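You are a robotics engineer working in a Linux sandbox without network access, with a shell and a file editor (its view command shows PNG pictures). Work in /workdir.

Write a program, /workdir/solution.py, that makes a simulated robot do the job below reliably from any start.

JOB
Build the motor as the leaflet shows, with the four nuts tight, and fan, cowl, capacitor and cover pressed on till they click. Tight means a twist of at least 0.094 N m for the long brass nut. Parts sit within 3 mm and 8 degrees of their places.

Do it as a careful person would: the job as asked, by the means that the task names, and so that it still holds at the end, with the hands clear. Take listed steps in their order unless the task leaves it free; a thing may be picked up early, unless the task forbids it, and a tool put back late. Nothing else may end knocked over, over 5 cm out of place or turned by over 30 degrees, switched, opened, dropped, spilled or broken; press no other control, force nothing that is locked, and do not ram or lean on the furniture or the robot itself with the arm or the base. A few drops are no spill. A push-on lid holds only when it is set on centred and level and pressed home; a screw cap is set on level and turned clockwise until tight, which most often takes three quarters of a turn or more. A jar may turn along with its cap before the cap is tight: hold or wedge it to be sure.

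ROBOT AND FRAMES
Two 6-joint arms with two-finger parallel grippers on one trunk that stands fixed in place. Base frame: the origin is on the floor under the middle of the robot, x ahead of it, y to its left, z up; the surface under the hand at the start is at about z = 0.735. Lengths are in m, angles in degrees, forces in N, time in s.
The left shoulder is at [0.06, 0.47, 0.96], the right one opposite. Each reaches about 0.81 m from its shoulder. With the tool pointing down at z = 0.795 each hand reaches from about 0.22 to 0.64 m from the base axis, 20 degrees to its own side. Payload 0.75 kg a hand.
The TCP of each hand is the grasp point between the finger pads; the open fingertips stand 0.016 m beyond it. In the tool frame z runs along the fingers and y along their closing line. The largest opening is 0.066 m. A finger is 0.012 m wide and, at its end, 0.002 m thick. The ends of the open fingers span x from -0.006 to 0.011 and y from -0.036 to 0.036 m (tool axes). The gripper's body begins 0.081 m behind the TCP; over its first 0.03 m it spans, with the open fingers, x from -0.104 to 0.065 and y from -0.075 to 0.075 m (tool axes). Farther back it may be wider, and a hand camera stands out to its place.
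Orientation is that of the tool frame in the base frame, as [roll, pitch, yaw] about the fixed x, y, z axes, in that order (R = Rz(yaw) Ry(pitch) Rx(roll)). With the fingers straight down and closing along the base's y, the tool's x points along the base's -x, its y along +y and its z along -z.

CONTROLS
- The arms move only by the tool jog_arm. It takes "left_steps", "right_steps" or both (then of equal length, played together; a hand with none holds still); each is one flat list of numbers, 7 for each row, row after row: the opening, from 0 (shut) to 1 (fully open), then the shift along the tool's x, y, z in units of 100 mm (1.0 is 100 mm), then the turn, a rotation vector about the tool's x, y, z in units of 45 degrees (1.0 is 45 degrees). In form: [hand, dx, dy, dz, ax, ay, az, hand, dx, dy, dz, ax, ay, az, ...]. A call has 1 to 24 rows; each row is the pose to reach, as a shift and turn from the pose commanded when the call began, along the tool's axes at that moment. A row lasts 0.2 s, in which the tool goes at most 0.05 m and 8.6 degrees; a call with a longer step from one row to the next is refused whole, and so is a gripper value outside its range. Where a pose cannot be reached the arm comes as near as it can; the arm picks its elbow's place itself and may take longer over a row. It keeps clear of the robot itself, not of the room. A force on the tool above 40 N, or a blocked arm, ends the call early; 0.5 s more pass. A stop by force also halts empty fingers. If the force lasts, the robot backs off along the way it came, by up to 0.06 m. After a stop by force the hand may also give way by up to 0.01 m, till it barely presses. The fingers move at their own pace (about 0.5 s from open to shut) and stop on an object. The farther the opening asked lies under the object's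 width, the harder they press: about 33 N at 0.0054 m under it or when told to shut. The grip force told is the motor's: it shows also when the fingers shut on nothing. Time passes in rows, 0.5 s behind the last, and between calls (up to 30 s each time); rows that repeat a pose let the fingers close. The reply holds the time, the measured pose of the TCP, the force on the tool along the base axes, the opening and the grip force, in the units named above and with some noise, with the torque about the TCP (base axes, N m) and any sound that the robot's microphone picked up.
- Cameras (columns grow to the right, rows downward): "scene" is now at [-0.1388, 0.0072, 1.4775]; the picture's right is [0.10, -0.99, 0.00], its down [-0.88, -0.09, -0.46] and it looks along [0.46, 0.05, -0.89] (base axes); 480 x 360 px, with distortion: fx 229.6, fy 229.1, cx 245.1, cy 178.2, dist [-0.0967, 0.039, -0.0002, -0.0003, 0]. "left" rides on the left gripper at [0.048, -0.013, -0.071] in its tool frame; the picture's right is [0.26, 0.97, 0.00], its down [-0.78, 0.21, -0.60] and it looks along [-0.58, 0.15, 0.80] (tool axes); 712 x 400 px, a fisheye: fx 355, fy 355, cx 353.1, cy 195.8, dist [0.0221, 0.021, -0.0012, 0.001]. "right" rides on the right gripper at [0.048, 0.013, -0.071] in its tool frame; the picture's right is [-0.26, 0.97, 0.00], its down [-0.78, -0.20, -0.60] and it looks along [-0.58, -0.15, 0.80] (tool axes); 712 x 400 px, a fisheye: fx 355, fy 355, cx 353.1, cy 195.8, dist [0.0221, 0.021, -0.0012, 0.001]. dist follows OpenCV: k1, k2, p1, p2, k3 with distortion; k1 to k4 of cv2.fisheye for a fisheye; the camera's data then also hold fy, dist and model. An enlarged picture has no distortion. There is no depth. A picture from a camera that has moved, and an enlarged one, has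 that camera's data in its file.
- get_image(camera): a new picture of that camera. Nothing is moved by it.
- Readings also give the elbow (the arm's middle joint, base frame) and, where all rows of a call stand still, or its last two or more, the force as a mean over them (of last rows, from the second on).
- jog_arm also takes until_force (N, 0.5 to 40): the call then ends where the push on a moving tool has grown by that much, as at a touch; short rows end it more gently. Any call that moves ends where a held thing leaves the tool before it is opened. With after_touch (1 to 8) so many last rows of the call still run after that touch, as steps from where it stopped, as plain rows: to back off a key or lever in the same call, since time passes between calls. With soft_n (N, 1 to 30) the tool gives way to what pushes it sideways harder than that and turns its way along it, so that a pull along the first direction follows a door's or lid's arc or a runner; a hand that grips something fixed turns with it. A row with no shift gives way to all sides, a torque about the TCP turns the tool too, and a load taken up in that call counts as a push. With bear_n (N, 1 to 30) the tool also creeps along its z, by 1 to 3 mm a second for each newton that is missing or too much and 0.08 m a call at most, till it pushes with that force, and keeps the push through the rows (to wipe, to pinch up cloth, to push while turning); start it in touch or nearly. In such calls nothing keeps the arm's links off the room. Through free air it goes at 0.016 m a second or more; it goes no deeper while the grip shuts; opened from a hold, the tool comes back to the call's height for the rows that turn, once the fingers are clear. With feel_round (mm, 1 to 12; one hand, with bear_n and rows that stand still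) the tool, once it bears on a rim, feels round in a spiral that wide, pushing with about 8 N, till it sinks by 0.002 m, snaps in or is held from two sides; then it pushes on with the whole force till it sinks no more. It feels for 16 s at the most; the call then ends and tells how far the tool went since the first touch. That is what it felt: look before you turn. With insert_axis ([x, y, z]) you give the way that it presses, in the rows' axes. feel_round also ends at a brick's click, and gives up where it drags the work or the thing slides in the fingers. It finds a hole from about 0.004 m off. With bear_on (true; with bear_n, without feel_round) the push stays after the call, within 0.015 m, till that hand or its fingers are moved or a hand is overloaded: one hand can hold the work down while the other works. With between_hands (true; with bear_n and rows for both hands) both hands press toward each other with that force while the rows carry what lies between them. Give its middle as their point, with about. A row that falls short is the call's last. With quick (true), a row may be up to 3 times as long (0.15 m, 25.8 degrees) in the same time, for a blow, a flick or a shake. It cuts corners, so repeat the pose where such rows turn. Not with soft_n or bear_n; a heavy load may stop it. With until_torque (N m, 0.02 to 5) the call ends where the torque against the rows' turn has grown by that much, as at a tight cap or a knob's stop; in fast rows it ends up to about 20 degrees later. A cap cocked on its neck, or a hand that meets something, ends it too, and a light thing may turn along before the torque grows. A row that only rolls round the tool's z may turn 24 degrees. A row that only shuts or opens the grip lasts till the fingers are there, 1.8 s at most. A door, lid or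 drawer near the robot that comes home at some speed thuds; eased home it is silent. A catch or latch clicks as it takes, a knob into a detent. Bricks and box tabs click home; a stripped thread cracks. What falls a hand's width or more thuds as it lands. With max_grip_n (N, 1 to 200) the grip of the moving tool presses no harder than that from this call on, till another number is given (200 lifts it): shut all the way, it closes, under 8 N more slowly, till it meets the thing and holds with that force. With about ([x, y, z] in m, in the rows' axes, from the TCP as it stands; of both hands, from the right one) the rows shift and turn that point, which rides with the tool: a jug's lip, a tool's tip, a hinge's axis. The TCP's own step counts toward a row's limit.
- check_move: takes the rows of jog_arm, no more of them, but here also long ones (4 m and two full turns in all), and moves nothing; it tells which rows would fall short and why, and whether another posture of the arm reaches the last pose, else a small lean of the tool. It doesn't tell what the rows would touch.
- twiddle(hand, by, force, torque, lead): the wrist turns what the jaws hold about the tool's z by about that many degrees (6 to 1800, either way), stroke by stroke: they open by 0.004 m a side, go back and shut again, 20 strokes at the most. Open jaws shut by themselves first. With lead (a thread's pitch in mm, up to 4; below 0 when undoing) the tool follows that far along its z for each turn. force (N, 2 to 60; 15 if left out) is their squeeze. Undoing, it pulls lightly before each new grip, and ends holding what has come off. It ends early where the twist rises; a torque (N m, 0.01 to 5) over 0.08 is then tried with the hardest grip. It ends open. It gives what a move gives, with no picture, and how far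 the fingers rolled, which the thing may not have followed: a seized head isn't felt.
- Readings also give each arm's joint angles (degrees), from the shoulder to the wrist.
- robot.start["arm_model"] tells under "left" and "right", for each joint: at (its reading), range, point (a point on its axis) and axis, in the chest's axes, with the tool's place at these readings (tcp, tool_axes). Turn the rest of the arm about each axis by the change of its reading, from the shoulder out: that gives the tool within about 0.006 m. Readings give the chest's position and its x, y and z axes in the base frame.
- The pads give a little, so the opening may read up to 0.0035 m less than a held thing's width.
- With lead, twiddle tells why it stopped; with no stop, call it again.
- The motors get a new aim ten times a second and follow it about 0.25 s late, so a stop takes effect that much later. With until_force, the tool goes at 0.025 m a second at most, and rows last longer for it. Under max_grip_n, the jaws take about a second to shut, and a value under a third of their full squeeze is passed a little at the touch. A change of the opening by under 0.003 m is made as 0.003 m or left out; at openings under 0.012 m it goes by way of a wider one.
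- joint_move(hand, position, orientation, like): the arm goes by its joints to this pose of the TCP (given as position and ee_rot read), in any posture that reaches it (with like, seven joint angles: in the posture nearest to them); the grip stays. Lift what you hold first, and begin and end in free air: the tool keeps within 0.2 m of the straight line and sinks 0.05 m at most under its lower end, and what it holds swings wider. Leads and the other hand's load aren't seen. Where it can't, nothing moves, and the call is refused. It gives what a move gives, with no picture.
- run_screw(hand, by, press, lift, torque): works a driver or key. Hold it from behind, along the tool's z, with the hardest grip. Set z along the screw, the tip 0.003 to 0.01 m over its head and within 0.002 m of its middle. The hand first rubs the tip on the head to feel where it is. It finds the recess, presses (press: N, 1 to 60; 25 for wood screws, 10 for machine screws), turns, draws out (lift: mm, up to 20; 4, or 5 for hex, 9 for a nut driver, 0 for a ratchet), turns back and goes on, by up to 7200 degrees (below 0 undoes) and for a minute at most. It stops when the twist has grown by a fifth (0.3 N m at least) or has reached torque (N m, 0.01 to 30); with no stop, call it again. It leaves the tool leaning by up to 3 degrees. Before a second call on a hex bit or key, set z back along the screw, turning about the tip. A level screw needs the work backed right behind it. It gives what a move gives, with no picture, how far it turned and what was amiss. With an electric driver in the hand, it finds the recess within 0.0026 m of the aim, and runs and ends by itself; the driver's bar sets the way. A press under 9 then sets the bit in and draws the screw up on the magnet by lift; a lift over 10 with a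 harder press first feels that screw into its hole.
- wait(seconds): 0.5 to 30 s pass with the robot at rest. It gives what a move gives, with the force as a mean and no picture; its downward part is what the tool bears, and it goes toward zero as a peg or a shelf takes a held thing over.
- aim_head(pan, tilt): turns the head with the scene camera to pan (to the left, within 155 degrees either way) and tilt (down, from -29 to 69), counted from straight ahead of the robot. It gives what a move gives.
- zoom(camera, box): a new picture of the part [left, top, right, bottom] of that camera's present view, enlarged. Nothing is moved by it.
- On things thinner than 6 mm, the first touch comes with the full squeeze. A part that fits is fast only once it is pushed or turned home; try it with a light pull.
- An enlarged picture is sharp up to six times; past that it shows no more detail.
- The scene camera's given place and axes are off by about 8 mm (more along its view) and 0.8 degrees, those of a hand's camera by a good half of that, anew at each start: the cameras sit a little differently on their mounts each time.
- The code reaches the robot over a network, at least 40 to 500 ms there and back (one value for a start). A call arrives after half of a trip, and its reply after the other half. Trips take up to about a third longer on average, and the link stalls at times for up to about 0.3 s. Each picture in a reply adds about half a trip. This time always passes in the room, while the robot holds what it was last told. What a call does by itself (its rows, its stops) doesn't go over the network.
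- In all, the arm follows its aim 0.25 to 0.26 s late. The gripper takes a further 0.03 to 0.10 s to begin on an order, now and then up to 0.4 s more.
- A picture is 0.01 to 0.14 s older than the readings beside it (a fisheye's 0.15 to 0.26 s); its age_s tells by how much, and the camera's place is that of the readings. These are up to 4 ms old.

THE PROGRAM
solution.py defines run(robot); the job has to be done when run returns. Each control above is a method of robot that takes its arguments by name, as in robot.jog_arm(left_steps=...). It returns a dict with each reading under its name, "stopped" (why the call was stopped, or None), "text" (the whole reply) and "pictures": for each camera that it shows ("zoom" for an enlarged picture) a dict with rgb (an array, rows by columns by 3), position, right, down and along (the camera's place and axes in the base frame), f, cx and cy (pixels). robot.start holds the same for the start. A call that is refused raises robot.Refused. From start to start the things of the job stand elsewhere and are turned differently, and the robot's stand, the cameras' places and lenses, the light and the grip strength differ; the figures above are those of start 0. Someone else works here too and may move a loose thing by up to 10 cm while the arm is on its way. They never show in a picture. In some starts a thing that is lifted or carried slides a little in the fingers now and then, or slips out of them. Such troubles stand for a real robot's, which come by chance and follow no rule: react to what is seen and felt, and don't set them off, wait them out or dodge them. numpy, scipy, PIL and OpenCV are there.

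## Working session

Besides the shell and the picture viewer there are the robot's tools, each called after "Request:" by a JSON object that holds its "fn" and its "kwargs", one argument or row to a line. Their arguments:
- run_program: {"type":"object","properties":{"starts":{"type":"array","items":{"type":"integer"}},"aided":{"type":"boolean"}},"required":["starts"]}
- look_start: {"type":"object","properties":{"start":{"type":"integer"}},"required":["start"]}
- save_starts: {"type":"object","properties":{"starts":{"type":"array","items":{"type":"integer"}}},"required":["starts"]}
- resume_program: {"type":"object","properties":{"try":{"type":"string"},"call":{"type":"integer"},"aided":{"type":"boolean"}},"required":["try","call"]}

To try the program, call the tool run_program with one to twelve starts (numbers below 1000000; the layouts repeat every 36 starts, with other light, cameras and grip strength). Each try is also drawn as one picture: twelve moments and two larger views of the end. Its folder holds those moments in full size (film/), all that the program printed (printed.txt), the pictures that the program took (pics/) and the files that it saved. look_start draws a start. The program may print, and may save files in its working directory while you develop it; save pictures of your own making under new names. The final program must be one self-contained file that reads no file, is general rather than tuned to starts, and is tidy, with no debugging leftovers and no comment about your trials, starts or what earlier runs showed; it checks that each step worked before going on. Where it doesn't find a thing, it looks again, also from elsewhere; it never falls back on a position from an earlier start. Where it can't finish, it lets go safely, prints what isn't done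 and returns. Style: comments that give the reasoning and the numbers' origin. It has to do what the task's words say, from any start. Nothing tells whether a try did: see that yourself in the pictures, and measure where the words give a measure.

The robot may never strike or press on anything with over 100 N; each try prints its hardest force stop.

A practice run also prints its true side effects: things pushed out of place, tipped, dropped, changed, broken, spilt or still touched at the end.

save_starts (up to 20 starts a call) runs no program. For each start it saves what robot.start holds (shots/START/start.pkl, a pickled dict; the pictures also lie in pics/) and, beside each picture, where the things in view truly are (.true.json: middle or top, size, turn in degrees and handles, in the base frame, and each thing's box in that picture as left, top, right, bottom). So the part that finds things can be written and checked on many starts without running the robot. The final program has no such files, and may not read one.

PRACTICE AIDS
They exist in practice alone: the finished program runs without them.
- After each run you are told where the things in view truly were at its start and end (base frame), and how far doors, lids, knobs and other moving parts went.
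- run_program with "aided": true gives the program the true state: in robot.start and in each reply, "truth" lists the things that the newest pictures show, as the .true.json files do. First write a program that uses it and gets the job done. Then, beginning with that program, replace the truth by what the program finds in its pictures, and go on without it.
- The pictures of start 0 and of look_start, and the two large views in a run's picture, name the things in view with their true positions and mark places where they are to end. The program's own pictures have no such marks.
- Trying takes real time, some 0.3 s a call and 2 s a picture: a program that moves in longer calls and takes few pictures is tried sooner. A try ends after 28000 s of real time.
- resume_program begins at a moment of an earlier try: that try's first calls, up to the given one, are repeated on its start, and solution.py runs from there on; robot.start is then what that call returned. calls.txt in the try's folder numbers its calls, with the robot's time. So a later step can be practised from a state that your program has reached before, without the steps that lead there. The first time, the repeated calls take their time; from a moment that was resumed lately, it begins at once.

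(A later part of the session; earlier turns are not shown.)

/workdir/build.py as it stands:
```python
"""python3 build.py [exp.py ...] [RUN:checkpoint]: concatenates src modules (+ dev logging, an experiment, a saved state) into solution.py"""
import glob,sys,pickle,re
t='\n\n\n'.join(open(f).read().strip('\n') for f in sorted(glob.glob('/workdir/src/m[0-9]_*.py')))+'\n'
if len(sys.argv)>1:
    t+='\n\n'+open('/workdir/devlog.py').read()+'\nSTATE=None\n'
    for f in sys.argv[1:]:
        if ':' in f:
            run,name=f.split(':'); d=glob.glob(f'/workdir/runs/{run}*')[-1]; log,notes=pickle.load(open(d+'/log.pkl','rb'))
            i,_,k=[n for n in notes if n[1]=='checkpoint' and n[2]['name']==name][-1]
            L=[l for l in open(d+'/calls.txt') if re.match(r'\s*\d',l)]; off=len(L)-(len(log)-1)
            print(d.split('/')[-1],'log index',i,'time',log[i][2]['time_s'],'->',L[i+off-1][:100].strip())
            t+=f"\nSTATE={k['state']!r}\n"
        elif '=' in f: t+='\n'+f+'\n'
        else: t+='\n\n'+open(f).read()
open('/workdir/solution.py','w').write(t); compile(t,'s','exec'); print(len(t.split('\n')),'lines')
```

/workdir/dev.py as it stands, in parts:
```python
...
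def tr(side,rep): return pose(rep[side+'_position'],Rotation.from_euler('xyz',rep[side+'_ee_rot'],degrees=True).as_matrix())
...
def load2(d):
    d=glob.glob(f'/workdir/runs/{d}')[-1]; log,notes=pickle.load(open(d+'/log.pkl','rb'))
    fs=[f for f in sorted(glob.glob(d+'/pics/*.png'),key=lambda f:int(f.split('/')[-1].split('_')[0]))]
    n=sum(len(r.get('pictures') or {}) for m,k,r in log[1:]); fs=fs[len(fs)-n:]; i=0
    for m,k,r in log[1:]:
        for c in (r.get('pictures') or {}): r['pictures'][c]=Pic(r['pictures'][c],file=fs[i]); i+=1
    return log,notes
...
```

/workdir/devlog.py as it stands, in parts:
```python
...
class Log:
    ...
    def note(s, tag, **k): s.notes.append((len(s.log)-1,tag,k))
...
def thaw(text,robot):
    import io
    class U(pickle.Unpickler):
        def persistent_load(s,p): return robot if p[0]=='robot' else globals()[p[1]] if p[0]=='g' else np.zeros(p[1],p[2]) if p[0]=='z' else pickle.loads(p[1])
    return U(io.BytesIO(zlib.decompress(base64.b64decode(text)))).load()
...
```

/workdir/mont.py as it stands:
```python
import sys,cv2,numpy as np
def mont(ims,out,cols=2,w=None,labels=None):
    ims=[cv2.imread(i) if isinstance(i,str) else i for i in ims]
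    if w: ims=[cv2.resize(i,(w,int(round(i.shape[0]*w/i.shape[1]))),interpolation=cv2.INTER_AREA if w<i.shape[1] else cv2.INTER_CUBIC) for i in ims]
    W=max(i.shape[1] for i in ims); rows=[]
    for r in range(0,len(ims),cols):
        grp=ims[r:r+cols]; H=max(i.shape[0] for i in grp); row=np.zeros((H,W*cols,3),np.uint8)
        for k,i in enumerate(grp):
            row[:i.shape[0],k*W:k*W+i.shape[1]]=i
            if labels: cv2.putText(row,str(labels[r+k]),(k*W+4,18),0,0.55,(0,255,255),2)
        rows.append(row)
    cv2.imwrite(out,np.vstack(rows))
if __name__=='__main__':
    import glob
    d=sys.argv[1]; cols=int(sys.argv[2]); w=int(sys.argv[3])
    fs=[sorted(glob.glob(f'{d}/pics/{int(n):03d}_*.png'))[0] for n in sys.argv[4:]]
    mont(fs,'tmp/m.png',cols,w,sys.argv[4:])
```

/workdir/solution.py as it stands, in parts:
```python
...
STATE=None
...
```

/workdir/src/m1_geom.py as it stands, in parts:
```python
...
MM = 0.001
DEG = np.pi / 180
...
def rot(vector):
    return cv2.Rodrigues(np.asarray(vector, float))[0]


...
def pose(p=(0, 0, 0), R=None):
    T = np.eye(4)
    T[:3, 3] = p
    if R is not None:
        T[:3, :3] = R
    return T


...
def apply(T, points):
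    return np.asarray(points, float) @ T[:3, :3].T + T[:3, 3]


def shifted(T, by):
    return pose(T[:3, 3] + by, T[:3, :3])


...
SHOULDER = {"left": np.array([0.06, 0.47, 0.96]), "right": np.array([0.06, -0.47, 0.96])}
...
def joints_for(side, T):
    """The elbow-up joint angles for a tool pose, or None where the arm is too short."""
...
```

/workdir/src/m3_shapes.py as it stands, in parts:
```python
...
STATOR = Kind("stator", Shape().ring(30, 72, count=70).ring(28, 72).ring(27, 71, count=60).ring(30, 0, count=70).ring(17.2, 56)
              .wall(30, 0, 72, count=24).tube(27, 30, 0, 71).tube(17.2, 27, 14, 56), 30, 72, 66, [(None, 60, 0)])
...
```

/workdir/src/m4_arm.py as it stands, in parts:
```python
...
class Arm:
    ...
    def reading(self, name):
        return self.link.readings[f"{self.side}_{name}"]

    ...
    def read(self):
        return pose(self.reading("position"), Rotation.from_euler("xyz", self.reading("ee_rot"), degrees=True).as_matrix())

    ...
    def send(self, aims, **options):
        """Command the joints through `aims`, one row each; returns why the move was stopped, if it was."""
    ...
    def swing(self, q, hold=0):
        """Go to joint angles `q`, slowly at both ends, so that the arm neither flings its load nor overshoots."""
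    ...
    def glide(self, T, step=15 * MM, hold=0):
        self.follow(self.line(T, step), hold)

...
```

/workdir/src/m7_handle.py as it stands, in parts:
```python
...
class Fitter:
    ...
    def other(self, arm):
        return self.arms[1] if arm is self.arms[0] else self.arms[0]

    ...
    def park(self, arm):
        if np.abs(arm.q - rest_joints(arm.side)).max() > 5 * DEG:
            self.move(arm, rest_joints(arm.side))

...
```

Request:
{"fn": "run_program", "kwargs": {
  "starts": [0,4],
  "aided": true
}}

```text
start 0: the program ran to its end; ended at 605 s after 320 calls; force stops 0; side effects: none; picture: runs/010_start0/film.png
truly, at the start (base frame, m): wave spring middle [0.267, 0.21, 0.756], turned -90.0 degrees; small ball bearing middle [0.267, 0.27, 0.757], turned -90.0 degrees; small ball bearing middle [0.267, 0.33, 0.757], turned -90.0 degrees; small stator middle [0.416, 0.22, 0.783], turned 41.0 degrees; small rotor middle [0.416, 0.309, 0.81], turned 132.0 degrees; top end shield middle [0.224, 0.099, 0.759], turned -162.0 degrees; tie rod washer middle [0.262, -0.1, 0.756], turned -90.0 degrees; tie rod washer middle [0.262, -0.148, 0.756], turned -90.0 degrees; tie rod washer middle [0.262, -0.196, 0.756], turned -90.0 degrees; tie rod washer middle [0.262, -0.244, 0.756], turned -90.0 degrees; slinger ring middle [0.477, 0.33, 0.755], turned -90.0 degrees; long brass nut middle [0.312, 0.235, 0.756], turned -49.0 degrees; long brass nut middle [0.384, -0.2, 0.756], turned 6.0 degrees; long brass nut middle [0.493, -0.274, 0.756], turned 135.0 degrees; long brass nut middle [0.309, -0.303, 0.756], turned 55.0 degrees; cooling fan middle [0.544, -0.207, 0.754], turned -161.0 degrees
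truly, at the end (base frame, m): wave spring middle [0.392, 0.05, 0.79], turned 156.0 degrees; small ball bearing middle [0.392, 0.05, 0.794], turned 135.0 degrees; small ball bearing middle [0.267, 0.33, 0.757], turned -90.0 degrees; small stator middle [0.392, 0.05, 0.825], turned -8.0 degrees; small rotor middle [0.392, 0.05, 0.828], turned 97.0 degrees; top end shield middle [0.224, 0.099, 0.759], turned -162.0 degrees; tie rod washer middle [0.262, -0.1, 0.756], turned -90.0 degrees; tie rod washer middle [0.262, -0.148, 0.756], turned -90.0 degrees; tie rod washer middle [0.262, -0.196, 0.756], turned -90.0 degrees; tie rod washer middle [0.262, -0.244, 0.756], turned -90.0 degrees; slinger ring middle [0.477, 0.33, 0.755], turned -90.0 degrees; long brass nut middle [0.344, 0.289, 0.756], turned -58.0 degrees; long brass nut middle [0.384, -0.2, 0.756], turned 6.0 degrees; long brass nut middle [0.493, -0.274, 0.756], turned 135.0 degrees; long brass nut middle [0.309, -0.303, 0.756], turned 55.0 degrees; cooling fan middle [0.544, -0.207, 0.754], turned -161.0 degrees
 68.75] tilt 1.2
    align 0.89 [-0.05  0.3  -0.17]
    align 0.89 [-0.05 -0.39  0.52]
   measure 0.85 [ 0.27  0.07 -0.28] [-0.01 -0.06  0.  ] at [ 0.2  -0.37 49.12] tilt 0.9
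    low [ 0.28  0.07 46.12] [-0.2, 0.4, -4.6] 
    low [ 0.47 -0.13 44.62] [-0.3, 0.9, -3.9] 
    low [ 0.43 -0.02 42.  ] [0.7, -0.8, -2.3] 
    align 0.88 [-0.17  0.13  0.12]
    align 0.91 [-0.08 -0.23  0.43]
   measure 0.86 [-0.08 -0.19  0.08] [0.21 0.05 0.  ] at [ 0.35 -0.21 42.08] tilt 0.6
    align 0.87 [ 0.39  0.06 -0.04]
   measure 0.86 [ 0.24  0.02 -0.38] [-0.36 -0.    0.  ] at [ 0.24  0.02 41.27] tilt 0.4
3 rotor left lean 10 heading -53 cost 0.1 t 460
   measure 0.83 [-0.08 -0.56 -0.02] [-0.21 -0.    0.  ] at [ 24.43 258.42  -0.52] tilt 0.2
   at grasp [-0.53  0.63  0.09] [ 0.06 -0.02  0.4 ]
   width 9.4 force 33.4
    align 0.86 [-0.02  0.32  0.31]
    align 0.94 [ 0.15 -0.29  0.18]
   measure 0.78 [-0.15 -0.26  0.13] [-0.18  0.12  0.  ] at [-1.57  2.42 77.03] tilt 0.6
    align 0.88 [-0.45  0.15  0.3 ]
    align 0.92 [ 0.15 -0.14  0.08]
   measure 0.77 [ 0.19  0.19 -0.43] [ 0.14 -0.02 -0.  ] at [ 0.97 -0.93 62.16] tilt 0.2
    low [-0.32 -0.29 58.85] [1.6, -0.2, -2.4] 
    low [-0.44  0.2  55.65] [0.3, -0.5, -1.1] 
    low [-0.66 -0.11 53.65] [0.3, 0.1, -1.1] 
    low [-0.77  0.3  52.15] [2.0, -1.7, -2.1] 
    low [-0.71  0.62 50.77] [0.2, -0.1, -1.9] 
    low [-0.05 -0.14 49.49] [0.4, -0.2, -1.1] 
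    low [-0.21 -0.57 47.28] [0.3, 0.7, -1.3] 
    low [-0.2  -0.24 44.69] [1.0, -0.9, -1.1] 
    low [-0.54  0.04 43.08] [1.8, -1.0, -1.2] 
    low [-0.26 -0.37 41.17] [1.0, -0.5, -2.1] 
    low [ 0.19  0.28 38.43] [1.3, -0.1, -0.6] 
    low [ 0.38  0.18 37.13] [0.6, 0.0, -1.5] 
    low [-0.37 -0.07 34.72] [0.2, 0.4, -1.7] 
    low [-0.16 -0.76 33.43] [0.3, 0.1, -1.6] 
    low [-0.01 -0.57 31.42] [0.4, 0.3, -0.8] 
    low [ 0.04 -0.36 29.24] [0.2, -0.5, -0.8] 
    low [ 0.16 -0.64 28.05] [1.0, 0.3, -0.6] 
    low [-0.26 -0.35 25.95] [1.0, -0.3, -0.7] 
    low [-0.08 -0.45 24.14] [1.2, 0.7, -1.2] 
    low [-0.01 -0.46 20.94] [-0.2, -0.3, -0.2] 
    low [ 0.24 -0.44 19.16] [0.8, 0.1, -1.0] 
    low [ 0.02 -0.35 17.36] [0.4, 0.3, -0.9] 
    low [ 0.25 -0.53 17.07] [2.8, -1.3, 5.5] 
    align 0.89 [-0.16  0.11  0.06]
    align 0.92 [ 0.16 -0.19  0.07]
   measure 0.74 [0.28 0.16 0.31] [ 0.07 -0.04 -0.  ] at [ 0.53 -0.37 17.39] tilt 0.7
    align 0.91 [ 0.45 -0.18 -0.15]
   measure 0.87 [ 0.07  0.27 -1.17] [-0.27  0.13 -0.  ] at [ 0.07  0.27 15.83] tilt 0.3
calls 321 real 775 cpu 20

start 4: the program ran to its end; ended at 283 s after 203 calls; force stops 0; side effects: mo stator is still touched; picture: runs/010_start4/film.png
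truly, at the start (base frame, m): wave spring middle [0.417, 0.16, 0.756], turned -90.0 degrees; small ball bearing middle [0.417, 0.22, 0.757], turned -90.0 degrees; small ball bearing middle [0.417, 0.28, 0.757], turned -90.0 degrees; small stator middle [0.66, 0.074, 0.783], turned 40.0 degrees; small rotor middle [0.639, 0.345, 0.81], turned 41.0 degrees; top end shield middle [0.532, 0.181, 0.759], turned -131.0 degrees; tie rod washer middle [0.412, -0.15, 0.756], turned -90.0 degrees; tie rod washer middle [0.412, -0.198, 0.756], turned -90.0 degrees; tie rod washer middle [0.412, -0.246, 0.756], turned -90.0 degrees; tie rod washer middle [0.412, -0.294, 0.756], turned -90.0 degrees; slinger ring middle [0.627, 0.28, 0.755], turned -90.0 degrees; long brass nut middle [0.382, 0.097, 0.756], turned 123.0 degrees; long brass nut middle [0.568, -0.214, 0.756], turned -14.0 degrees; long brass nut middle [0.639, -0.176, 0.756], turned 13.0 degrees; long brass nut middle [0.378, -0.367, 0.756], turned 161.0 degrees; cooling fan middle [0.385, -0.089, 0.754], turned 55.0 degrees
truly, at the end (base frame, m): wave spring middle [0.542, 0.0, 0.79], turned 24.0 degrees; small ball bearing middle [0.543, -0.001, 0.795], turned 150.0 degrees; small ball bearing middle [0.417, 0.28, 0.757], turned -90.0 degrees; small stator middle [0.633, 0.083, 0.791], turned 40.0 degrees; small rotor middle [0.639, 0.345, 0.81], turned 41.0 degrees; top end shield middle [0.532, 0.181, 0.759], turned -131.0 degrees; tie rod washer middle [0.412, -0.15, 0.756], turned -90.0 degrees; tie rod washer middle [0.412, -0.198, 0.756], turned -90.0 degrees; tie rod washer middle [0.412, -0.246, 0.756], turned -90.0 degrees; tie rod washer middle [0.412, -0.294, 0.756], turned -90.0 degrees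; slinger ring middle [0.627, 0.28, 0.755], turned -90.0 degrees; long brass nut middle [0.382, 0.097, 0.756], turned 123.0 degrees; long brass nut middle [0.378, -0.367, 0.756], turned 161.0 degrees; cooling fan middle [0.385, -0.089, 0.754], turned 55.0 degrees; fan cowl middle [0.694, -0.29, 0.763], turned 98.0 degrees; white capacitor middle [0.624, -0.212, 0.773], turned 171.0 degrees
0.87  0.  ] at [-0.14  0.06 41.37] tilt 0.9
1 bearing left lean 35 heading -45 cost 4.8 t 168
   measure 0.83 [-0.28 -0.4   0.02] [-0.03 -0.02 -0.  ] at [-124.68  219.62    6.02] tilt 0.0
   at grasp [0.18 0.41 0.57] [-0.11  0.24  0.16]
   width 24.8 force 18.5
    align 0.80 [-0.31  0.17  0.2 ]
    align 0.82 [-0.2  -0.9   0.24]
   measure 0.78 [ 0.41 -0.12 -0.29] [ 0.55 -0.97  0.  ] at [ 0.14 -2.06 69.43] tilt 1.2
    align 0.83 [ 0.16 -0.31  0.31]
    align 0.82 [-0.03 -0.7   0.13]
   measure 0.77 [ 0.03 -0.17 -0.02] [-0.85 -0.06  0.  ] at [-0.11 -0.6  54.57] tilt 1.6
    low [-0.47 -0.44 51.87] [0.6, 0.3, 0.8] 
    low [ 0.02 -0.49 51.07] [0.2, -1.1, 2.1] 
    low [ 0.11 -0.54 50.98] [-2.2, 1.5, 4.4] 
    low [ 0.41 -0.61 50.96] [-2.2, 2.0, 4.6] 
    low [ 0.8  -0.89 51.05] [-1.4, 0.3, 2.7] 
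    low [ 0.9  -0.95 51.08] [-1.8, 2.2, 4.9] 
    low [ 1.   -1.05 50.98] [-3.5, 2.9, 7.5] 
    align 0.88 [ 0.37 -0.5   0.19]
    align 0.89 [ 0.06 -0.96  0.24]
   measure 0.85 [-0.14  0.03 -0.02] [-0.27  0.11 -0.  ] at [ 0.86 -1.02 50.96] tilt 2.2
    align 0.83 [-0.24 -0.69  0.07]
   measure 0.86 [ 0.55 -0.19 -0.51] [ 0.04 -0.08 -0.  ] at [ 0.55 -0.19 43.29] tilt 0.1
2 stator left lean 50 heading 0 cost 5.1 t 255
   measure 0.74 [ 0.93 -1.26 -0.2 ] [-0.24 -0.23  0.  ] at [118.93  72.74  -0.2 ] tilt 0.3
   at grasp [-0.35 -1.    0.26] [ 0.23  0.02 -0.15]
   width 59.2 force 33.2
Traceback (most recent call last):
  File "solution.py", line 1348, in run
    try: main(robot)
         ~~~~^^^^^^^
  File "solution.py", line 1394, in main
    f.take(part,plan); eyes=f.bring(plan,goal); checkpoint(robot,f'over{f.step}',(f,plan,eyes))
                            ~~~~~~~^^^^^^^^^^^
  File "solution.py", line 1280, in bring
    self.move(arm, arm.geometry.joints(tool_at(goal.pose[2, 3] + goal.rise)))
    ~~~~~~~~~^^^^^^^^^^^^^^^^^^^^^^^^^^^^^^^^^^^^^^^^^^^^^^^^^^^^^^^^^^^^^^^^
  File "solution.py", line 1194, in move
    arm.swing(via, hold=2 * (via is vias[-1]))
    ~~~~~~~~~^^^^^^^^^^^^^^^^^^^^^^^^^^^^^^^^^
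  File "solution.py", line 727, in swing
    self.follow([start + (q - start) * share for share in eased(rows)], hold)
    ~~~~~~~~~~~^^^^^^^^^^^^^^^^^^^^^^^^^^^^^^^^^^^^^^^^^^^^^^^^^^^^^^^^^^^^^^
  File "solution.py", line 717, in follow
    raise Trouble(f"the {self.side} arm was stopped: {stopped}")
<run_path>.Trouble: the left arm was stopped: stopped in row 5 (left hand): the arm was blocked; the commanded pose is now the measured one

calls 204 real 425 cpu 10
```

```bash
cd /workdir && grep -v "low \[" runs/010_start0/printed.txt | sed -n '15,70p'; echo; sed -n '17,45p' runs/010_start4/printed.txt; tail -5 runs/010_start4/calls.txt | cut -c1-200
```

```text
cal right -20 8 0.88 [-0.18 -0.25 -0.17] [0.   0.03 0.01]
right rms [0.08 0.08 0.12] [0.01 0.02 0.02]
0 wave spring left lean 35 heading 45 cost 7.0 t 88
   measure 0.45 [-0.2   0.53 -0.36] [-0.08 -0.12 -0.  ] at [-123.34  159.62    7.64] tilt 0.1
   at grasp [-0.07 -0.47  0.34] [-0.13 -0.28 -0.19]
   width 24.7 force 10.5
    align 0.71 [-0.45 -0.08  0.25]
    align 0.69 [0.01 0.03 0.41]
   measure 0.52 [ 0.4  1.4 -0.9] [2.78 0.99 0.  ] at [ 0.13  1.49 74.4 ] tilt 2.9
    align 0.79 [-0.37  0.07  0.27]
    align 0.83 [ 0.02 -0.06  0.45]
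   measure 0.62 [ 1.14  0.79 -0.5 ] [-0.93  0.32  0.  ] at [ 0.73  2.06 55.26] tilt 0.9
    align 0.81 [-0.35  0.05  0.2 ]
    align 0.83 [ 0.06 -0.13  0.54]
   measure 0.61 [-0.03 -0.12 -0.01] [ 0.17 -0.14  0.  ] at [ 0.7   1.94 55.26] tilt 0.8
    align 0.88 [0.1  0.15 0.11]
   measure 1.00 [-0.22  0.15  0.08] [ 1.41  0.65 -0.  ] at [-0.22  0.15 41.88] tilt 1.6
1 bearing left lean 35 heading 45 cost 6.5 t 214
   measure 0.79 [-0.37  0.11  0.07] [-0.02  0.21 -0.  ] at [-123.35  219.93    6.07] tilt 0.2
   at grasp [-0.19  0.62  0.96] [-0.14 -0.21 -0.14]
   width 25.1 force 19.2
    align 0.83 [-0.44 -0.19  0.14]
    align 0.71 [-0.1  -0.06  0.4 ]
   measure 0.62 [ 1.83  1.8  -0.51] [ 0.34  0.55 -0.  ] at [ 1.41  1.58 71.82] tilt 0.4
    align 0.86 [-0.52  0.38  0.25]
    align 0.85 [-0.17 -0.07  0.4 ]
   measure 0.76 [ 0.09 -0.24  0.39] [ 0.11 -0.04 -0.  ] at [ 0.1  -0.17 52.93] tilt 0.2
    align 0.87 [-0.23 -0.28  0.23]
    align 0.86 [0.05 0.03 0.21]
   measure 0.85 [-0.03  0.26  0.2 ] [-1.42 -1.02 -0.  ] at [ 0.52 -0.7  50.75] tilt 2.0
    align 0.79 [ 0.05 -0.32  0.53]
   measure 0.26 [ 0.19 -0.03 -0.48] [0.62 0.26 0.  ] at [ 0.19 -0.03 43.32] tilt 0.7
2 stator left lean 0 heading -83 cost 0.1 t 344
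   measure 0.90 [ 0.37 -0.34 -0.48] [-0.07  0.04  0.  ] at [ 23.83 169.86  -0.48] tilt 0.1
   at grasp [ 0.44 -0.33  0.58] [0.01 0.07 0.63]
   width 59.5 force 33.3
    align 0.85 [ 0.13  0.15 -0.07]
    align 0.92 [ 0.04 -0.33  0.36]
   measure 0.90 [ 0.38 -0.18  0.27] [-0.1  -0.03 -0.  ] at [-1.49 -0.52 68.75] tilt 1.2
    align 0.89 [-0.05  0.3  -0.17]
    align 0.89 [-0.05 -0.39  0.52]
   measure 0.85 [ 0.27  0.07 -0.28] [-0.01 -0.06  0.  ] at [ 0.2  -0.37 49.12] tilt 0.9
    align 0.88 [-0.17  0.13  0.12]
    align 0.91 [-0.08 -0.23  0.43]
   measure 0.86 [-0.08 -0.19  0.08] [0.21 0.05 0.  ] at [ 0.35 -0.21 42.08] tilt 0.6
    align 0.87 [ 0.39  0.06 -0.04]
   measure 0.86 [ 0.24  0.02 -0.38] [-0.36 -0.    0.  ] at [ 0.24  0.02 41.27] tilt 0.4
3 rotor left lean 10 heading -53 cost 0.1 t 460
   measure 0.83 [-0.08 -0.56 -0.02] [-0.21 -0.    0.  ] at [ 24.43 258.42  -0.52] tilt 0.2
   at grasp [-0.53  0.63  0.09] [ 0.06 -0.02  0.4 ]
   width 9.4 force 33.4
    align 0.86 [-0.02  0.32  0.31]
    align 0.94 [ 0.15 -0.29  0.18]
   measure 0.78 [-0.15 -0.26  0.13] [-0.18  0.12  0.  ] at [-1.57  2.42 77.03] tilt 0.6
    align 0.88 [-0.45  0.15  0.3 ]
    align 0.92 [ 0.15 -0.14  0.08]

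0 wave spring left lean 35 heading -45 cost 4.9 t 64
   measure 0.48 [ 0.15  0.51 -0.33] [ 0.14 -0.15  0.  ] at [-123.69  160.48    7.67] tilt 0.2
   at grasp [-0.52  0.36 -0.71] [0.12 0.17 0.22]
   width 24.4 force 9.5
    align 0.80 [-0.48  0.39 -0.01]
    align 0.86 [-0.29 -0.61  0.24]
   measure 0.65 [ 1.18 -1.31  0.17] [-0.98  0.33  0.  ] at [ 0.06 -1.57 73.21] tilt 1.3
    align 0.75 [ 0.18 -0.09  0.17]
    align 0.86 [-0.42 -0.6   0.14]
   measure 0.72 [0.22 0.35 0.15] [ 0.43 -1.33 -0.  ] at [-0.11 -0.12 56.13] tilt 1.3
    low [ 0.1  -0.13 56.15] [-5.1, 3.8, 3.1] 
    low [ 0.31 -0.22 56.15] [-5.2, 4.5, 3.8] 
    low [ 0.41 -0.22 56.14] [-4.7, 4.7, 3.7] 
    low [ 0.8  -0.45 56.15] [-5.2, 3.4, 3.6] 
    low [ 0.9  -0.55 56.15] [-4.7, 2.9, 4.2] 
    low [ 1.79 -0.34 56.08] [-2.7, 3.1, 3.7] 
    low [ 1.8  -0.31 56.05] [-4.4, 2.8, 5.3] 
    low [ 2.18 -0.6  56.09] [-2.8, 2.0, 4.1] 
    low [ 2.37 -1.14 56.1 ] [-2.7, 1.5, 4.6] 
    low [ 2.67 -1.23 56.  ] [-1.8, 0.1, 4.5] 
    low [ 2.76 -1.28 56.  ] [-2.6, 1.8, 5.3] 
    low [ 2.86 -1.37 56.  ] [-1.9, 1.7, 6.8] 
    low [ 2.74 -1.32 56.01] [-3.3, 1.8, 6.7] 
    low [ 2.84 -1.32 56.01] [-3.2, 2.7, 6.7] 
    low [ 2.95 -1.42 56.01] [-4.1, 3.4, 6.5] 
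    low [ 3.05 -1.51 56.01] [-4.6, 2.9, 6.9] 
    low [ 3.53 -1.91 55.95] [-2.8, 1.7, 6.9] 
    low [ 3.63 -1.91 55.84] [-4.3, 4.2, 8.1] 
    low [ 3.72 -1.95 55.85] [-5.9, 3.2, 8.3] 
199 277.7 s jog_arm
200 279.1 s jog_arm
201 280.2 s wait
202 281.6 s jog_arm
203 283.4 s jog_arm
```

View /workdir/runs/010_start4/film.png

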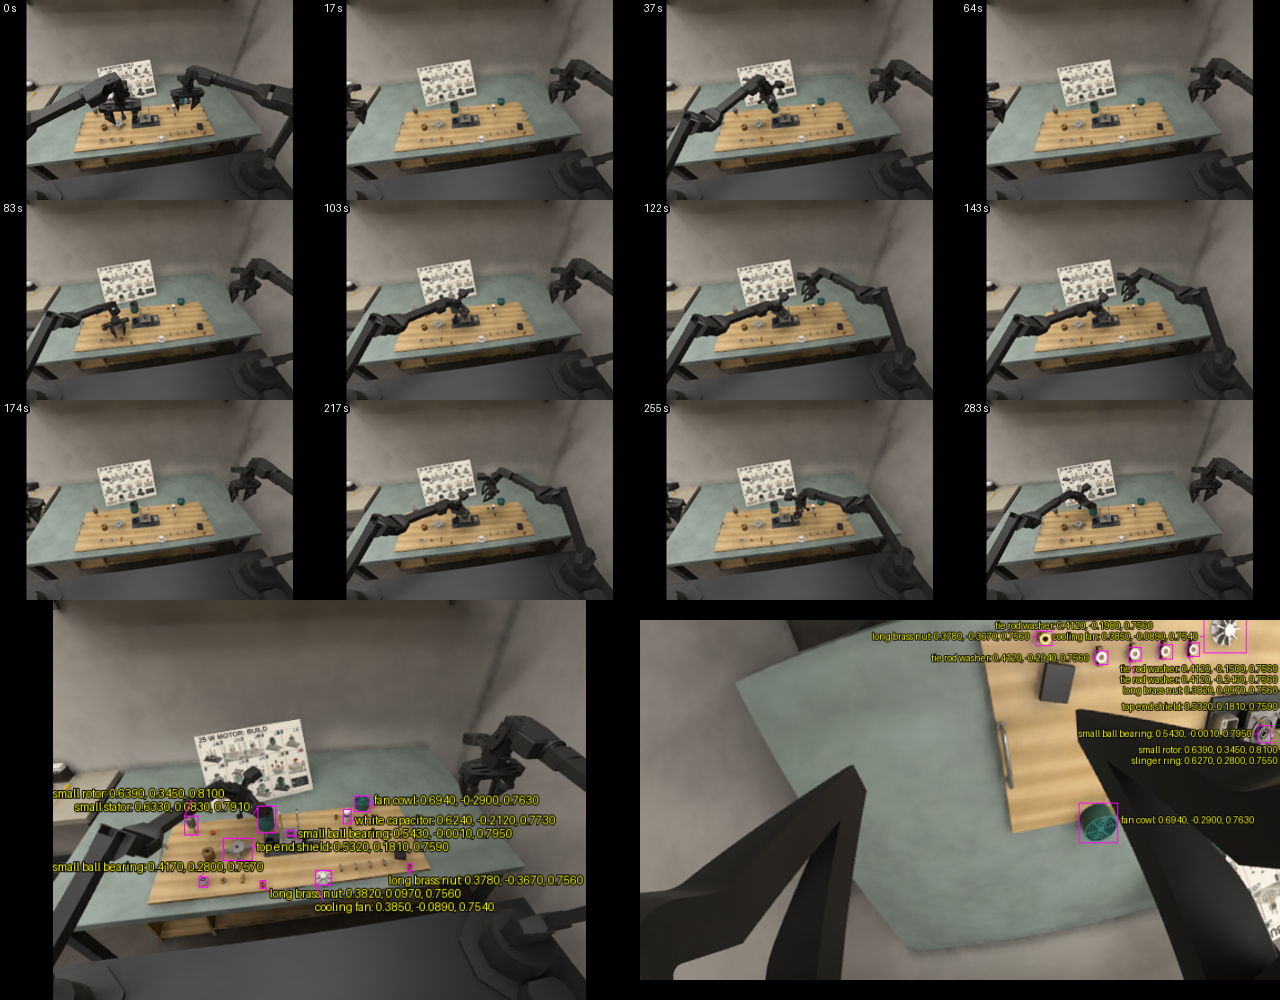

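```bash
cd /workdir && python3 - <<'E'
from dev import *
log,notes=load2('010_start4')
for i in range(198,204):
    n,k,r=log[i]; print(i,n,len(k.get('left_steps',[]))//7,r['left_position'],r['left_ee_rot'],np.degrees(joints_for('left',tr('left',r))),r['left_contact_force'],r['left_gripper_width'])
print(np.array(log[203][1]['left_steps']).reshape(-1,7)); print(log[203][2]['text'][:400]); print(log[203][2].keys())
for d in ('010_start0','010_start4'):
  log,notes=load2(d)
  for i,t,k in notes:
    if t=='close_in': print(i,k['side'],np.degrees(k['q']).round(),' | '.join(str((k['misses'][:,j]/MM).round(1)) for j in range(3)))
E
```

```text
198 jog_arm 2 [0.667, 0.09, 0.8338] [-173.4, 51.8, 129.8] [-25.07  62.31  45.18 -48.3   35.69  59.31] [-6.9, 2.3, 1.9] 0.0659
199 jog_arm 2 [0.6664, 0.0881, 0.8332] [-172.7, 51.9, 130.1] [-25.12  62.69  44.63 -48.67  36.11  59.34] [-6.2, 3.0, 1.3] 0.0659
200 jog_arm 1 [0.6668, 0.0881, 0.8335] [-172.6, 51.9, 130.0] [-25.05  62.89  44.17 -48.59  36.49  59.26] [0.6, 0.2, 0.8] 0.0592
201 wait 0 [0.6668, 0.0881, 0.8335] [-172.6, 51.9, 130.0] [-25.05  62.89  44.17 -48.59  36.49  59.26] [0.1, 0.8, 3.4] 0.0592
202 jog_arm 4 [0.663, 0.0893, 0.8337] [-172.3, 50.4, 129.6] [-25.06  62.53  44.08 -46.53  38.11  57.46] [6.5, -2.9, -7.7] 0.0592
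203 jog_arm 7 [0.6448, 0.0932, 0.8435] [-165.8, 42.3, 132.5] [-24.92  62.46  38.93 -38.37  50.22  45.71] [-6.2, 4.3, -4.7] 0.0592
[[ 0.   -0.04  0.02 -0.06  0.01  0.01 -0.01]
 [ 0.   -0.31 -0.03 -0.25  0.03  0.01 -0.  ]
 [ 0.   -0.58 -0.08 -0.48  0.04  0.    0.01]
 [ 0.   -0.8  -0.13 -0.7   0.05  0.01  0.01]
 [ 0.   -1.04 -0.19 -0.95  0.05  0.01  0.02]
 [ 0.   -1.23 -0.24 -1.2   0.04  0.02  0.02]
 [ 0.   -1.33 -0.26 -1.33  0.03  0.03  0.02]]
time_s: 283.4
left_position: [0.6448, 0.0932, 0.8435]
left_ee_rot: [-165.8, 42.3, 132.5]
left_contact_force: [-6.2, 4.3, -4.7]
left_ft_torque: [-0.07, -0.04, -0.01]
left_gripper_width: 0.0592
left_finger_force: 32.9
left_joint angles: [24.9, 62.5, 0.0, 38.9, 38.4, 50.3, -45.8]
left_elbow: [0.326, 0.346, 1.046]
right_position: [0.3382, -0.4705, 1.0647]
right_ee_rot: [-179.7, 0.5, 180.0]
right_conta
dict_keys(['stopped', 'text', 'time_s', 'left_position', 'left_ee_rot', 'left_contact_force', 'left_ft_torque', 'left_gripper_width', 'left_finger_force', 'left_joint angles', 'left_elbow', 'right_position', 'right_ee_rot', 'right_contact_force', 'right_ft_torque', 'right_gripper_width', 'right_finger_force', 'right_joint angles', 'right_elbow', "left joints allow a turn about the tool's z of", 'chest position', 'chest axes', 'head pan, tilt', 'stops so far', 'stopped in row 5 (left hand)', 'truth', 'pictures'])
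57 left [-42.  39.  96. -16.  80. 164.] [-0.1 -0.2 -0.   0.3 -0.5] | [ 0.2 -0.  -0.6 -0.5  0.5] | [ 0.6 -0.1  0.1  0.2  0.3]
81 left [ -62.   53.   58.   30.   82. -120.] [-0.2  0.2  0.5  0.8  0.9] | [-1.3 -2.2 -0.4  0.2  0. ] | [-2.8 -2.1 -0.7  0.1  0.4]
88 left [ -62.   52.   60.   30.   82. -121.] [2.  2.2 2.3 1.6 2. ] | [ 0.9  0.3 -0.3 -1.8 -1.7] | [ 2.4  0.9 -0.  -1.   0.9]
95 left [ -62.   52.   60.   30.   82. -121.] [2.3 2.9 3.3 0.  0.5] | [ 0.5  1.3  0.5 -0.9 -1.2] | [ 2.2  1.7 -1.2 -1.   0.8]
123 left [-29.  32. 111. -22.  72. 159.] [ 0.6  0.4 -0.3  0.  -0.2] | [ 0.7 -1.5 -0.5  0.6  0.5] | [ 0.8 -0.4  0.4 -0.3  0.2]
147 left [ -62.   53.   57.   30.   85. -119.] [2.2 2.2 0.5 0.7 0.2] | [ 1.7  0.1 -0.9 -1.5 -1.5] | [ 2.9  0.2 -0.7 -0.7 -1.5]
154 left [ -62.   53.   57.   30.   85. -118.] [ 0.9  0.6 -0.4 -0.1  0. ] | [-0.  -0.6 -1.4 -1.5 -0.1] | [ 0.4 -0.5 -0.2 -2.8 -0.7]
185 left [-33.  27.  96.  -4.  59.  -1.] [ 1.4 -0.9 -0.6 -0.2  0.2] | [-0.9  0.1  0.2  0.3 -0.2] | [ 0.1  0.1  0.4  0.3 -0.6]
208 left [-50.  43.  59.  -4.  80.  30.] [ 0.5 -0.1  0.7  0.3 -0.1] | [-2.4 -2.5 -1.9  0.7  2.1] | [-4.  -0.2 -1.6  0.5  2. ]
215 left [-50.  41.  62.  -4.  78.  31.] [-1.5 -2.4 -3.   0.9  0.6] | [0.5 0.  0.6 1.  1.7] | [1.  1.9 1.7 2.5 2. ]
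222 left [-50.  41.  62.  -4.  78.  31.] [ 0.6  0.1  0.4 -0.  -0.3] | [-0.3  0.2  0.5 -0.   0.3] | [-2.5  0.7  1.6 -0.3  0.7]
249 left [-23.  10. 113.  -3.  49.  -7.] [-0.7  0.4  0.2 -0.1  0.2] | [-0.4  0.2  0.3 -0.3 -0. ] | [ 0.2  0.8  0.1 -0.1 -0.6]
271 left [-50.  32.  67.  -4.  73.  -0.] [ 1.4  0.3 -0.1 -0.1 -0.5] | [ 2.2 -1.2 -3.7  0.1  1.4] | [-0.3 -4.7 -2.2  1.3  2.1]
278 left [-50.  30.  70.  -4.  71.   1.] [ 1.5  2.1  1.4  1.  -0.9] | [-0.5  1.2 -0.5  0.3 -0.2] | [-0.6  3.7 -0.4  1.3  0.1]
285 left [-50.  32.  67.  -4.  73.   1.] [-0.2  0.6 -0.3  0.  -0.1] | [ 2.2 -0.2 -0.4  0.7  1.4] | [ 1.4 -2.6  0.2  1.6  1.6]
57 left [-29.  57.  60. -29.  91. 141.] [-0.5  0.4 -0.2  0.1 -0.4] | [ 0.4 -0.3  0.3 -0.1  0. ] | [ 0.3 -0.6  1.1 -0.1  0. ]
80 left [-42.  53.  58.  -5.  35.   3.] [ 0.4  0.1  0.1 -0.2 -0.7] | [ 2.7  1.4 -1.3 -1.4 -0.3] | [ 4.6  1.2 -1.9 -0.5  1.4]
87 left [-42.  54.  57.  -6.  36.   4.] [-3.4 -5.4 -0.  -0.3 -0.6] | [-0.3 -0.4 -1.2 -1.1  0.1] | [-0.   0.2 -2.7 -0.8  1. ]
135 left [ -47.   43.   87.   28.   71. -132.] [ 0.8 -1.   1.   0.3 -0.1] | [ 0.5  0.7  0.8 -0.6 -0.2] | [-0.1  1.2 -0.9 -1.1  0.3]
158 left [-42.  52.  60.  -9.  32.   5.] [ 0.7 -0.5 -0.3  0.2  0.6] | [-0.2  0.6  2.1  0.6  0.3] | [1.6 5.3 8.  4.  0.5]
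165 left [-42.  53.  58.  -9.  35.   5.] [-1.9 -2.3 -2.7  0.  -0.4] | [ 1.9  2.1 -0.   0.   0.2] | [ 2.7  3.7 -1.3 -0.2  1.4]
196 left [-25.  60.  48. -50.  35.  61.] [ 0.5 -1.3  1.6 -0.6  0.6] | [ 0.5 -1.  -0.1  0.3  0.4] | [ 0.1  0.  -0.8 -0.2  0.8]
```

```bash
cd /workdir && python3 - <<'E'
from dev import *
def aims(log,side,first):
    # rebuild the commanded pose from the rows, starting at a joint_move
    out={}
    for i,(n,k,r) in enumerate(log):
        if n=='joint_move' and k['hand']==side: C=pose(k['position'],Rotation.from_euler('xyz',k['orientation'],degrees=True).as_matrix())
        if n=='jog_arm' and side+'_steps' in k:
            row=np.array(k[side+'_steps']).reshape(-1,7); C=C@pose(row[-1,1:4]*.1,rot(row[-1,4:]*45*DEG)); out[i]=(joints_for(side,C),joints_for(side,tr(side,r)),len(row),C,tr(side,r))
    return out
log,notes=load2('010_start0'); A=aims(log,'left',0)
for rng in (range(66,97),range(200,224)):
  prev=None
  for i in rng:
    if i in A:
        a,q,n,C,T=A[i]
        if prev is not None: print(i,n,'da',np.degrees(a-prev[0]),'dq',np.degrees(q-prev[1]),'q-a',np.degrees(q-a))
        prev=(a,q)
  print()
E
```

```text
67 4 da [-0.02  0.3   3.22  0.47 -2.27 -1.94] dq [-0.03  0.31  2.31  0.33 -2.23 -2.2 ] q-a [ 0.25  0.76 -0.38 -0.59  0.21  0.33]
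68 4 da [ 0.05  0.91  2.16 -0.05 -2.61 -1.61] dq [-0.03  0.65  2.76  0.07 -2.94 -1.77] q-a [ 0.17  0.51  0.23 -0.46 -0.11  0.17]
69 4 da [ 0.01  1.4   1.15  0.01 -2.16 -1.37] dq [-0.02  1.16  1.54 -0.01 -2.4  -1.25] q-a [ 0.14  0.27  0.61 -0.49 -0.35  0.29]
70 4 da [ 0.02  1.56  0.99  0.07 -2.16 -1.36] dq [-0.03  1.84  0.65  0.11 -2.16 -1.5 ] q-a [ 0.09  0.54  0.28 -0.46 -0.35  0.15]
71 3 da [ 0.02  0.61  1.    0.08 -1.37 -0.86] dq [-0.01  0.62  0.68  0.12 -1.09 -0.49] q-a [ 0.06  0.55 -0.04 -0.41 -0.07  0.52]
75 1 da [ 0.73 -4.16  4.19  0.11 -3.85 -1.71] dq [ 0.43 -2.32  3.84  0.03 -3.68 -1.74] q-a [-0.25  2.39 -0.4  -0.5   0.1   0.5 ]
76 4 da [-0.43  1.99  0.15 -0.35 -0.56 -0.8 ] dq [-0.17 -0.09  0.76  0.23 -0.88 -1.1 ] q-a [ 0.02  0.3   0.21  0.08 -0.22  0.21]
77 4 da [-0.08  0.75  0.24  0.08 -0.79 -0.61] dq [-0.12  1.16  0.05 -0.02 -0.47 -0.52] q-a [-0.02  0.71  0.02 -0.02  0.1   0.3 ]
78 2 da [-0.03  0.44 -0.63 -0.02  0.17  0.08] dq [-0.06  0.31  0.09  0.   -0.1  -0.07] q-a [-0.05  0.58  0.74  0.01 -0.17  0.15]
79 2 da [-0.04  0.63 -1.06 -0.05  0.38  0.21] dq [ 0.02  0.66 -0.97 -0.07  0.35  0.01] q-a [ 0.01  0.6   0.83 -0.01 -0.19 -0.05]
80 2 da [-0.09  0.27 -0.27 -0.02  0.04 -0.07] dq [ 0.01  0.34 -0.44 -0.05  0.16  0.06] q-a [ 0.11  0.68  0.66 -0.04 -0.08  0.08]
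81 2 da [-0.13  0.21  0.   -0.01 -0.12 -0.22] dq [-0.05  0.22 -0.06  0.06 -0.03 -0.05] q-a [0.18 0.68 0.61 0.03 0.01 0.26]
82 2 da [ 1.02 -3.9   0.97 -0.29  1.7   2.04] dq [ 0.28 -2.16  0.28 -0.71  1.47  1.92] q-a [-0.56  2.43 -0.08 -0.39 -0.22  0.14]
83 3 da [ 0.03  1.59  0.43  0.81 -1.47 -1.56] dq [ 0.14  0.02  0.5   0.77 -1.36 -1.42] q-a [-0.45  0.85 -0.02 -0.43 -0.11  0.28]
84 4 da [-0.29  0.34  0.52  0.02 -0.57 -0.71] dq [-0.08  0.15  0.41  0.08 -0.52 -0.69] q-a [-0.23  0.66 -0.13 -0.37 -0.06  0.29]
85 4 da [-0.31  0.49  0.33  0.01 -0.53 -0.7 ] dq [-0.11  0.34  0.47  0.15 -0.64 -0.59] q-a [-0.03  0.52  0.   -0.24 -0.17  0.4 ]
86 3 da [-0.29  0.43 -0.05 -0.03 -0.17 -0.44] dq [-0.07  0.44 -0.03  0.   -0.09 -0.43] q-a [ 0.19  0.52  0.02 -0.21 -0.09  0.42]
87 3 da [-0.26  0.39 -0.36 -0.06  0.11 -0.22] dq [-0.16  0.27  0.13  0.03  0.04 -0.25] q-a [ 0.29  0.41  0.51 -0.12 -0.17  0.4 ]
88 2 da [-0.17  0.6  -0.98 -0.08  0.4   0.08] dq [-0.04  0.23 -0.36  0.08  0.37 -0.06] q-a [ 0.42  0.04  1.12  0.04 -0.2   0.26]
89 2 da [ 1.38 -4.34 -0.49 -0.47  2.12  3.49] dq [ 0.31 -1.79 -0.77 -0.81  1.88  2.63] q-a [-0.65  2.59  0.84 -0.3  -0.45 -0.6 ]
90 3 da [ 0.03  1.89  0.89  0.51 -1.14 -0.75] dq [ 0.05  0.43 -0.24  0.22 -0.14  0.01] q-a [-0.64  1.13 -0.29 -0.59  0.55  0.16]
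91 4 da [-0.14  0.8  -0.11  0.03 -0.5  -0.49] dq [ 0.12  0.4   0.19  0.07 -0.78 -0.37] q-a [-0.38  0.73  0.01 -0.54  0.27  0.29]
92 4 da [-0.34  0.58  0.13 -0.01 -0.42 -0.66] dq [-0.    0.37  0.17  0.05 -0.68 -0.61] q-a [-0.04  0.51  0.05 -0.48  0.02  0.33]
93 4 da [-0.39  0.3   0.37 -0.02 -0.36 -0.68] dq [-0.04  0.54  0.15  0.03 -0.35 -0.72] q-a [ 0.3   0.76 -0.17 -0.43  0.03  0.29]
94 3 da [-0.39  0.14 -0.12 -0.09  0.18 -0.32] dq [-0.42  0.1   0.21 -0.02  0.02 -0.42] q-a [ 0.27  0.71  0.16 -0.36 -0.13  0.19]
95 2 da [-0.03  0.31 -0.41 -0.02  0.1   0.04] dq [-0.02  0.05 -0.03  0.03  0.12 -0.03] q-a [ 0.28  0.46  0.54 -0.31 -0.1   0.13]

203 6 da [ 0.63  0.94  1.14  0.06 -1.47 -0.19] dq [ 0.05  0.99 -0.02  0.09 -1.41 -0.47] q-a [-0.29  0.99  0.73 -0.1  -0.3   0.26]
204 5 da [ 0.29 -0.41  2.58 -0.   -2.17  0.3 ] dq [ 0.33 -0.    2.62  0.01 -1.95 -0.04] q-a [-0.24  1.39  0.77 -0.09 -0.09 -0.08]
205 2 da [ 0.03  0.57 -1.04  0.    0.47  0.03] dq [ 0.02 -0.01  0.06  0.   -0.05  0.02] q-a [-0.26  0.81  1.87 -0.09 -0.61 -0.09]
206 3 da [ 0.07  0.74 -0.8   0.    0.06  0.07] dq [ 0.13  0.9  -0.77  0.03  0.32  0.01] q-a [-0.2   0.96  1.91 -0.07 -0.35 -0.16]
207 2 da [-0.03  0.48 -0.81 -0.    0.33 -0.03] dq [-0.01  0.62 -1.16  0.01  0.54 -0.04] q-a [-0.17  1.1   1.55 -0.06 -0.14 -0.17]
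208 2 da [ 0.01 -0.04  0.55 -0.   -0.51  0.02] dq [ 0.01  0.11 -0.11 -0.01 -0.22  0.03] q-a [-0.17  1.25  0.89 -0.07  0.16 -0.15]
209 2 da [-0.72 -2.73 -2.07 -0.33  3.83  0.23] dq [-0.08 -0.96 -1.04 -0.21  3.21  0.24] q-a [ 0.47  3.02  1.92  0.04 -0.47 -0.13]
210 3 da [-0.22 -0.25  1.35  0.45 -1.91  0.06] dq [-0.31 -0.1   0.28  0.26 -1.72  0.06] q-a [ 0.39  3.17  0.85 -0.15 -0.28 -0.13]
211 3 da [ 0.13 -0.31  1.53 -0.   -1.21  0.14] dq [-0.02 -0.24  1.2  -0.01 -0.96  0.04] q-a [ 0.23  3.24  0.52 -0.15 -0.02 -0.23]
212 3 da [ 0.24  0.13  0.74  0.   -0.87  0.24] dq [-0.03 -0.11  0.8   0.03 -0.81  0.21] q-a [-0.04  3.    0.59 -0.12  0.03 -0.25]
213 3 da [ 0.31  0.25  0.51  0.   -0.76  0.31] dq [ 0.01  0.06  0.54 -0.02 -0.8   0.26] q-a [-0.34  2.8   0.61 -0.14 -0.01 -0.31]
214 3 da [ 0.36  0.06  0.61 -0.   -0.67  0.36] dq [ 0.46 -0.07  0.36 -0.01 -0.49  0.39] q-a [-0.24  2.67  0.36 -0.15  0.17 -0.28]
215 3 da [-0.05  0.01  0.87 -0.   -0.88 -0.05] dq [-0.02 -0.02  0.54  0.06 -0.8   0.01] q-a [-0.21  2.64  0.03 -0.09  0.25 -0.22]
216 2 da [-1.06 -0.63 -5.73 -0.41  6.28 -1.67] dq [-0.66 -0.42 -3.61 -0.21  5.36 -1.36] q-a [ 0.19  2.85  2.15  0.11 -0.66  0.1 ]
217 5 da [ 0.74  2.1   1.24  0.04 -1.69  0.94] dq [ 0.31  0.1  -0.03 -0.05 -1.16  0.49] q-a [-0.24  0.86  0.87  0.02 -0.13 -0.35]
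218 6 da [ 0.2  -0.27  2.94 -0.   -2.67  0.22] dq [ 0.27  0.06  2.82 -0.01 -2.64  0.45] q-a [-0.17  1.19  0.76  0.01 -0.09 -0.12]
219 2 da [ 0.02  0.16  0.01 -0.   -0.17  0.02] dq [ 0.01  0.    0.16  0.03 -0.31 -0.07] q-a [-0.17  1.04  0.9   0.04 -0.23 -0.21]
220 3 da [ 0.05  0.14  0.45 -0.   -0.59  0.05] dq [ 0.12  0.1   0.23 -0.05 -0.41  0.16] q-a [-0.1   0.99  0.68 -0.01 -0.04 -0.11]
221 3 da [-0.    0.06  0.58 -0.   -0.64  0.  ] dq [-0.01  0.07  0.63 -0.01 -0.7   0.04] q-a [-0.1   1.01  0.73 -0.02 -0.1  -0.06]
222 2 da [ 0.05  0.1   0.14 -0.   -0.24  0.05] dq [ 0.01  0.14 -0.05 -0.   -0.08  0.02] q-a [-0.14  1.04  0.53 -0.02  0.06 -0.09]
```

```bash
cd /workdir && cat > exp5.py <<'E'
def main(robot):
    f,plan,eyes=thaw(STATE,robot); arm=plan.arm; f.link.readings=robot.start
    f.park(f.other(arm)); arm.glide(shifted(arm.tool,[0,0,.13]),20*MM)
    held=arm.held
    def test(sh,el,pitch):
        q=np.array([-20,sh,el,0,pitch,0])*DEG
        try: arm.swing(q+np.array([0,-2,0,0,0,0])*DEG)
        except Trouble as e: print(e)
        out=[]
        for d in (3,1,-1,-1,-1,-1,-1,-1):
            s=arm.send([arm.aim+np.array([0,d/2,0,0,0,0])*DEG,arm.aim+np.array([0,d,0,0,0,0])*DEG,arm.aim+np.array([0,d,0,0,0,0])*DEG]); out.append((arm.q-arm.aim)[1]/DEG)
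            robot.note('t',q=arm.q,aim=arm.aim,F=arm.reading('contact_force'))
            if s: print(s); break
        P=apply(arm.read@held,STATOR.middle)
        print(np.degrees(arm.q).round(0),'load r %.3f z %.3f'%(np.hypot(*(P-SHOULDER['left'])[:2]),P[2]),np.array(out),arm.reading('contact_force'))
    for sh,el,p in ((25,70,75),(35,55,75),(42,45,75),(50,35,75),(55,28,75),(52,32,60),(55,32,45),(58,28,40),(60,26,30)): test(sh,el,p)
E
python3 build.py exp5.py 010_start0:over2
```

```text
010_start0 log index 225 time 441.2 -> 225 441.2 s wait
1373 lines
```

```bash
cd /workdir && sed -i 's/q=np.array(\[-20,sh/q=np.array([8,sh/' exp5.py && python3 build.py exp5.py 010_start0:over2
```

```text
010_start0 log index 225 time 441.2 -> 225 441.2 s wait
1373 lines
```

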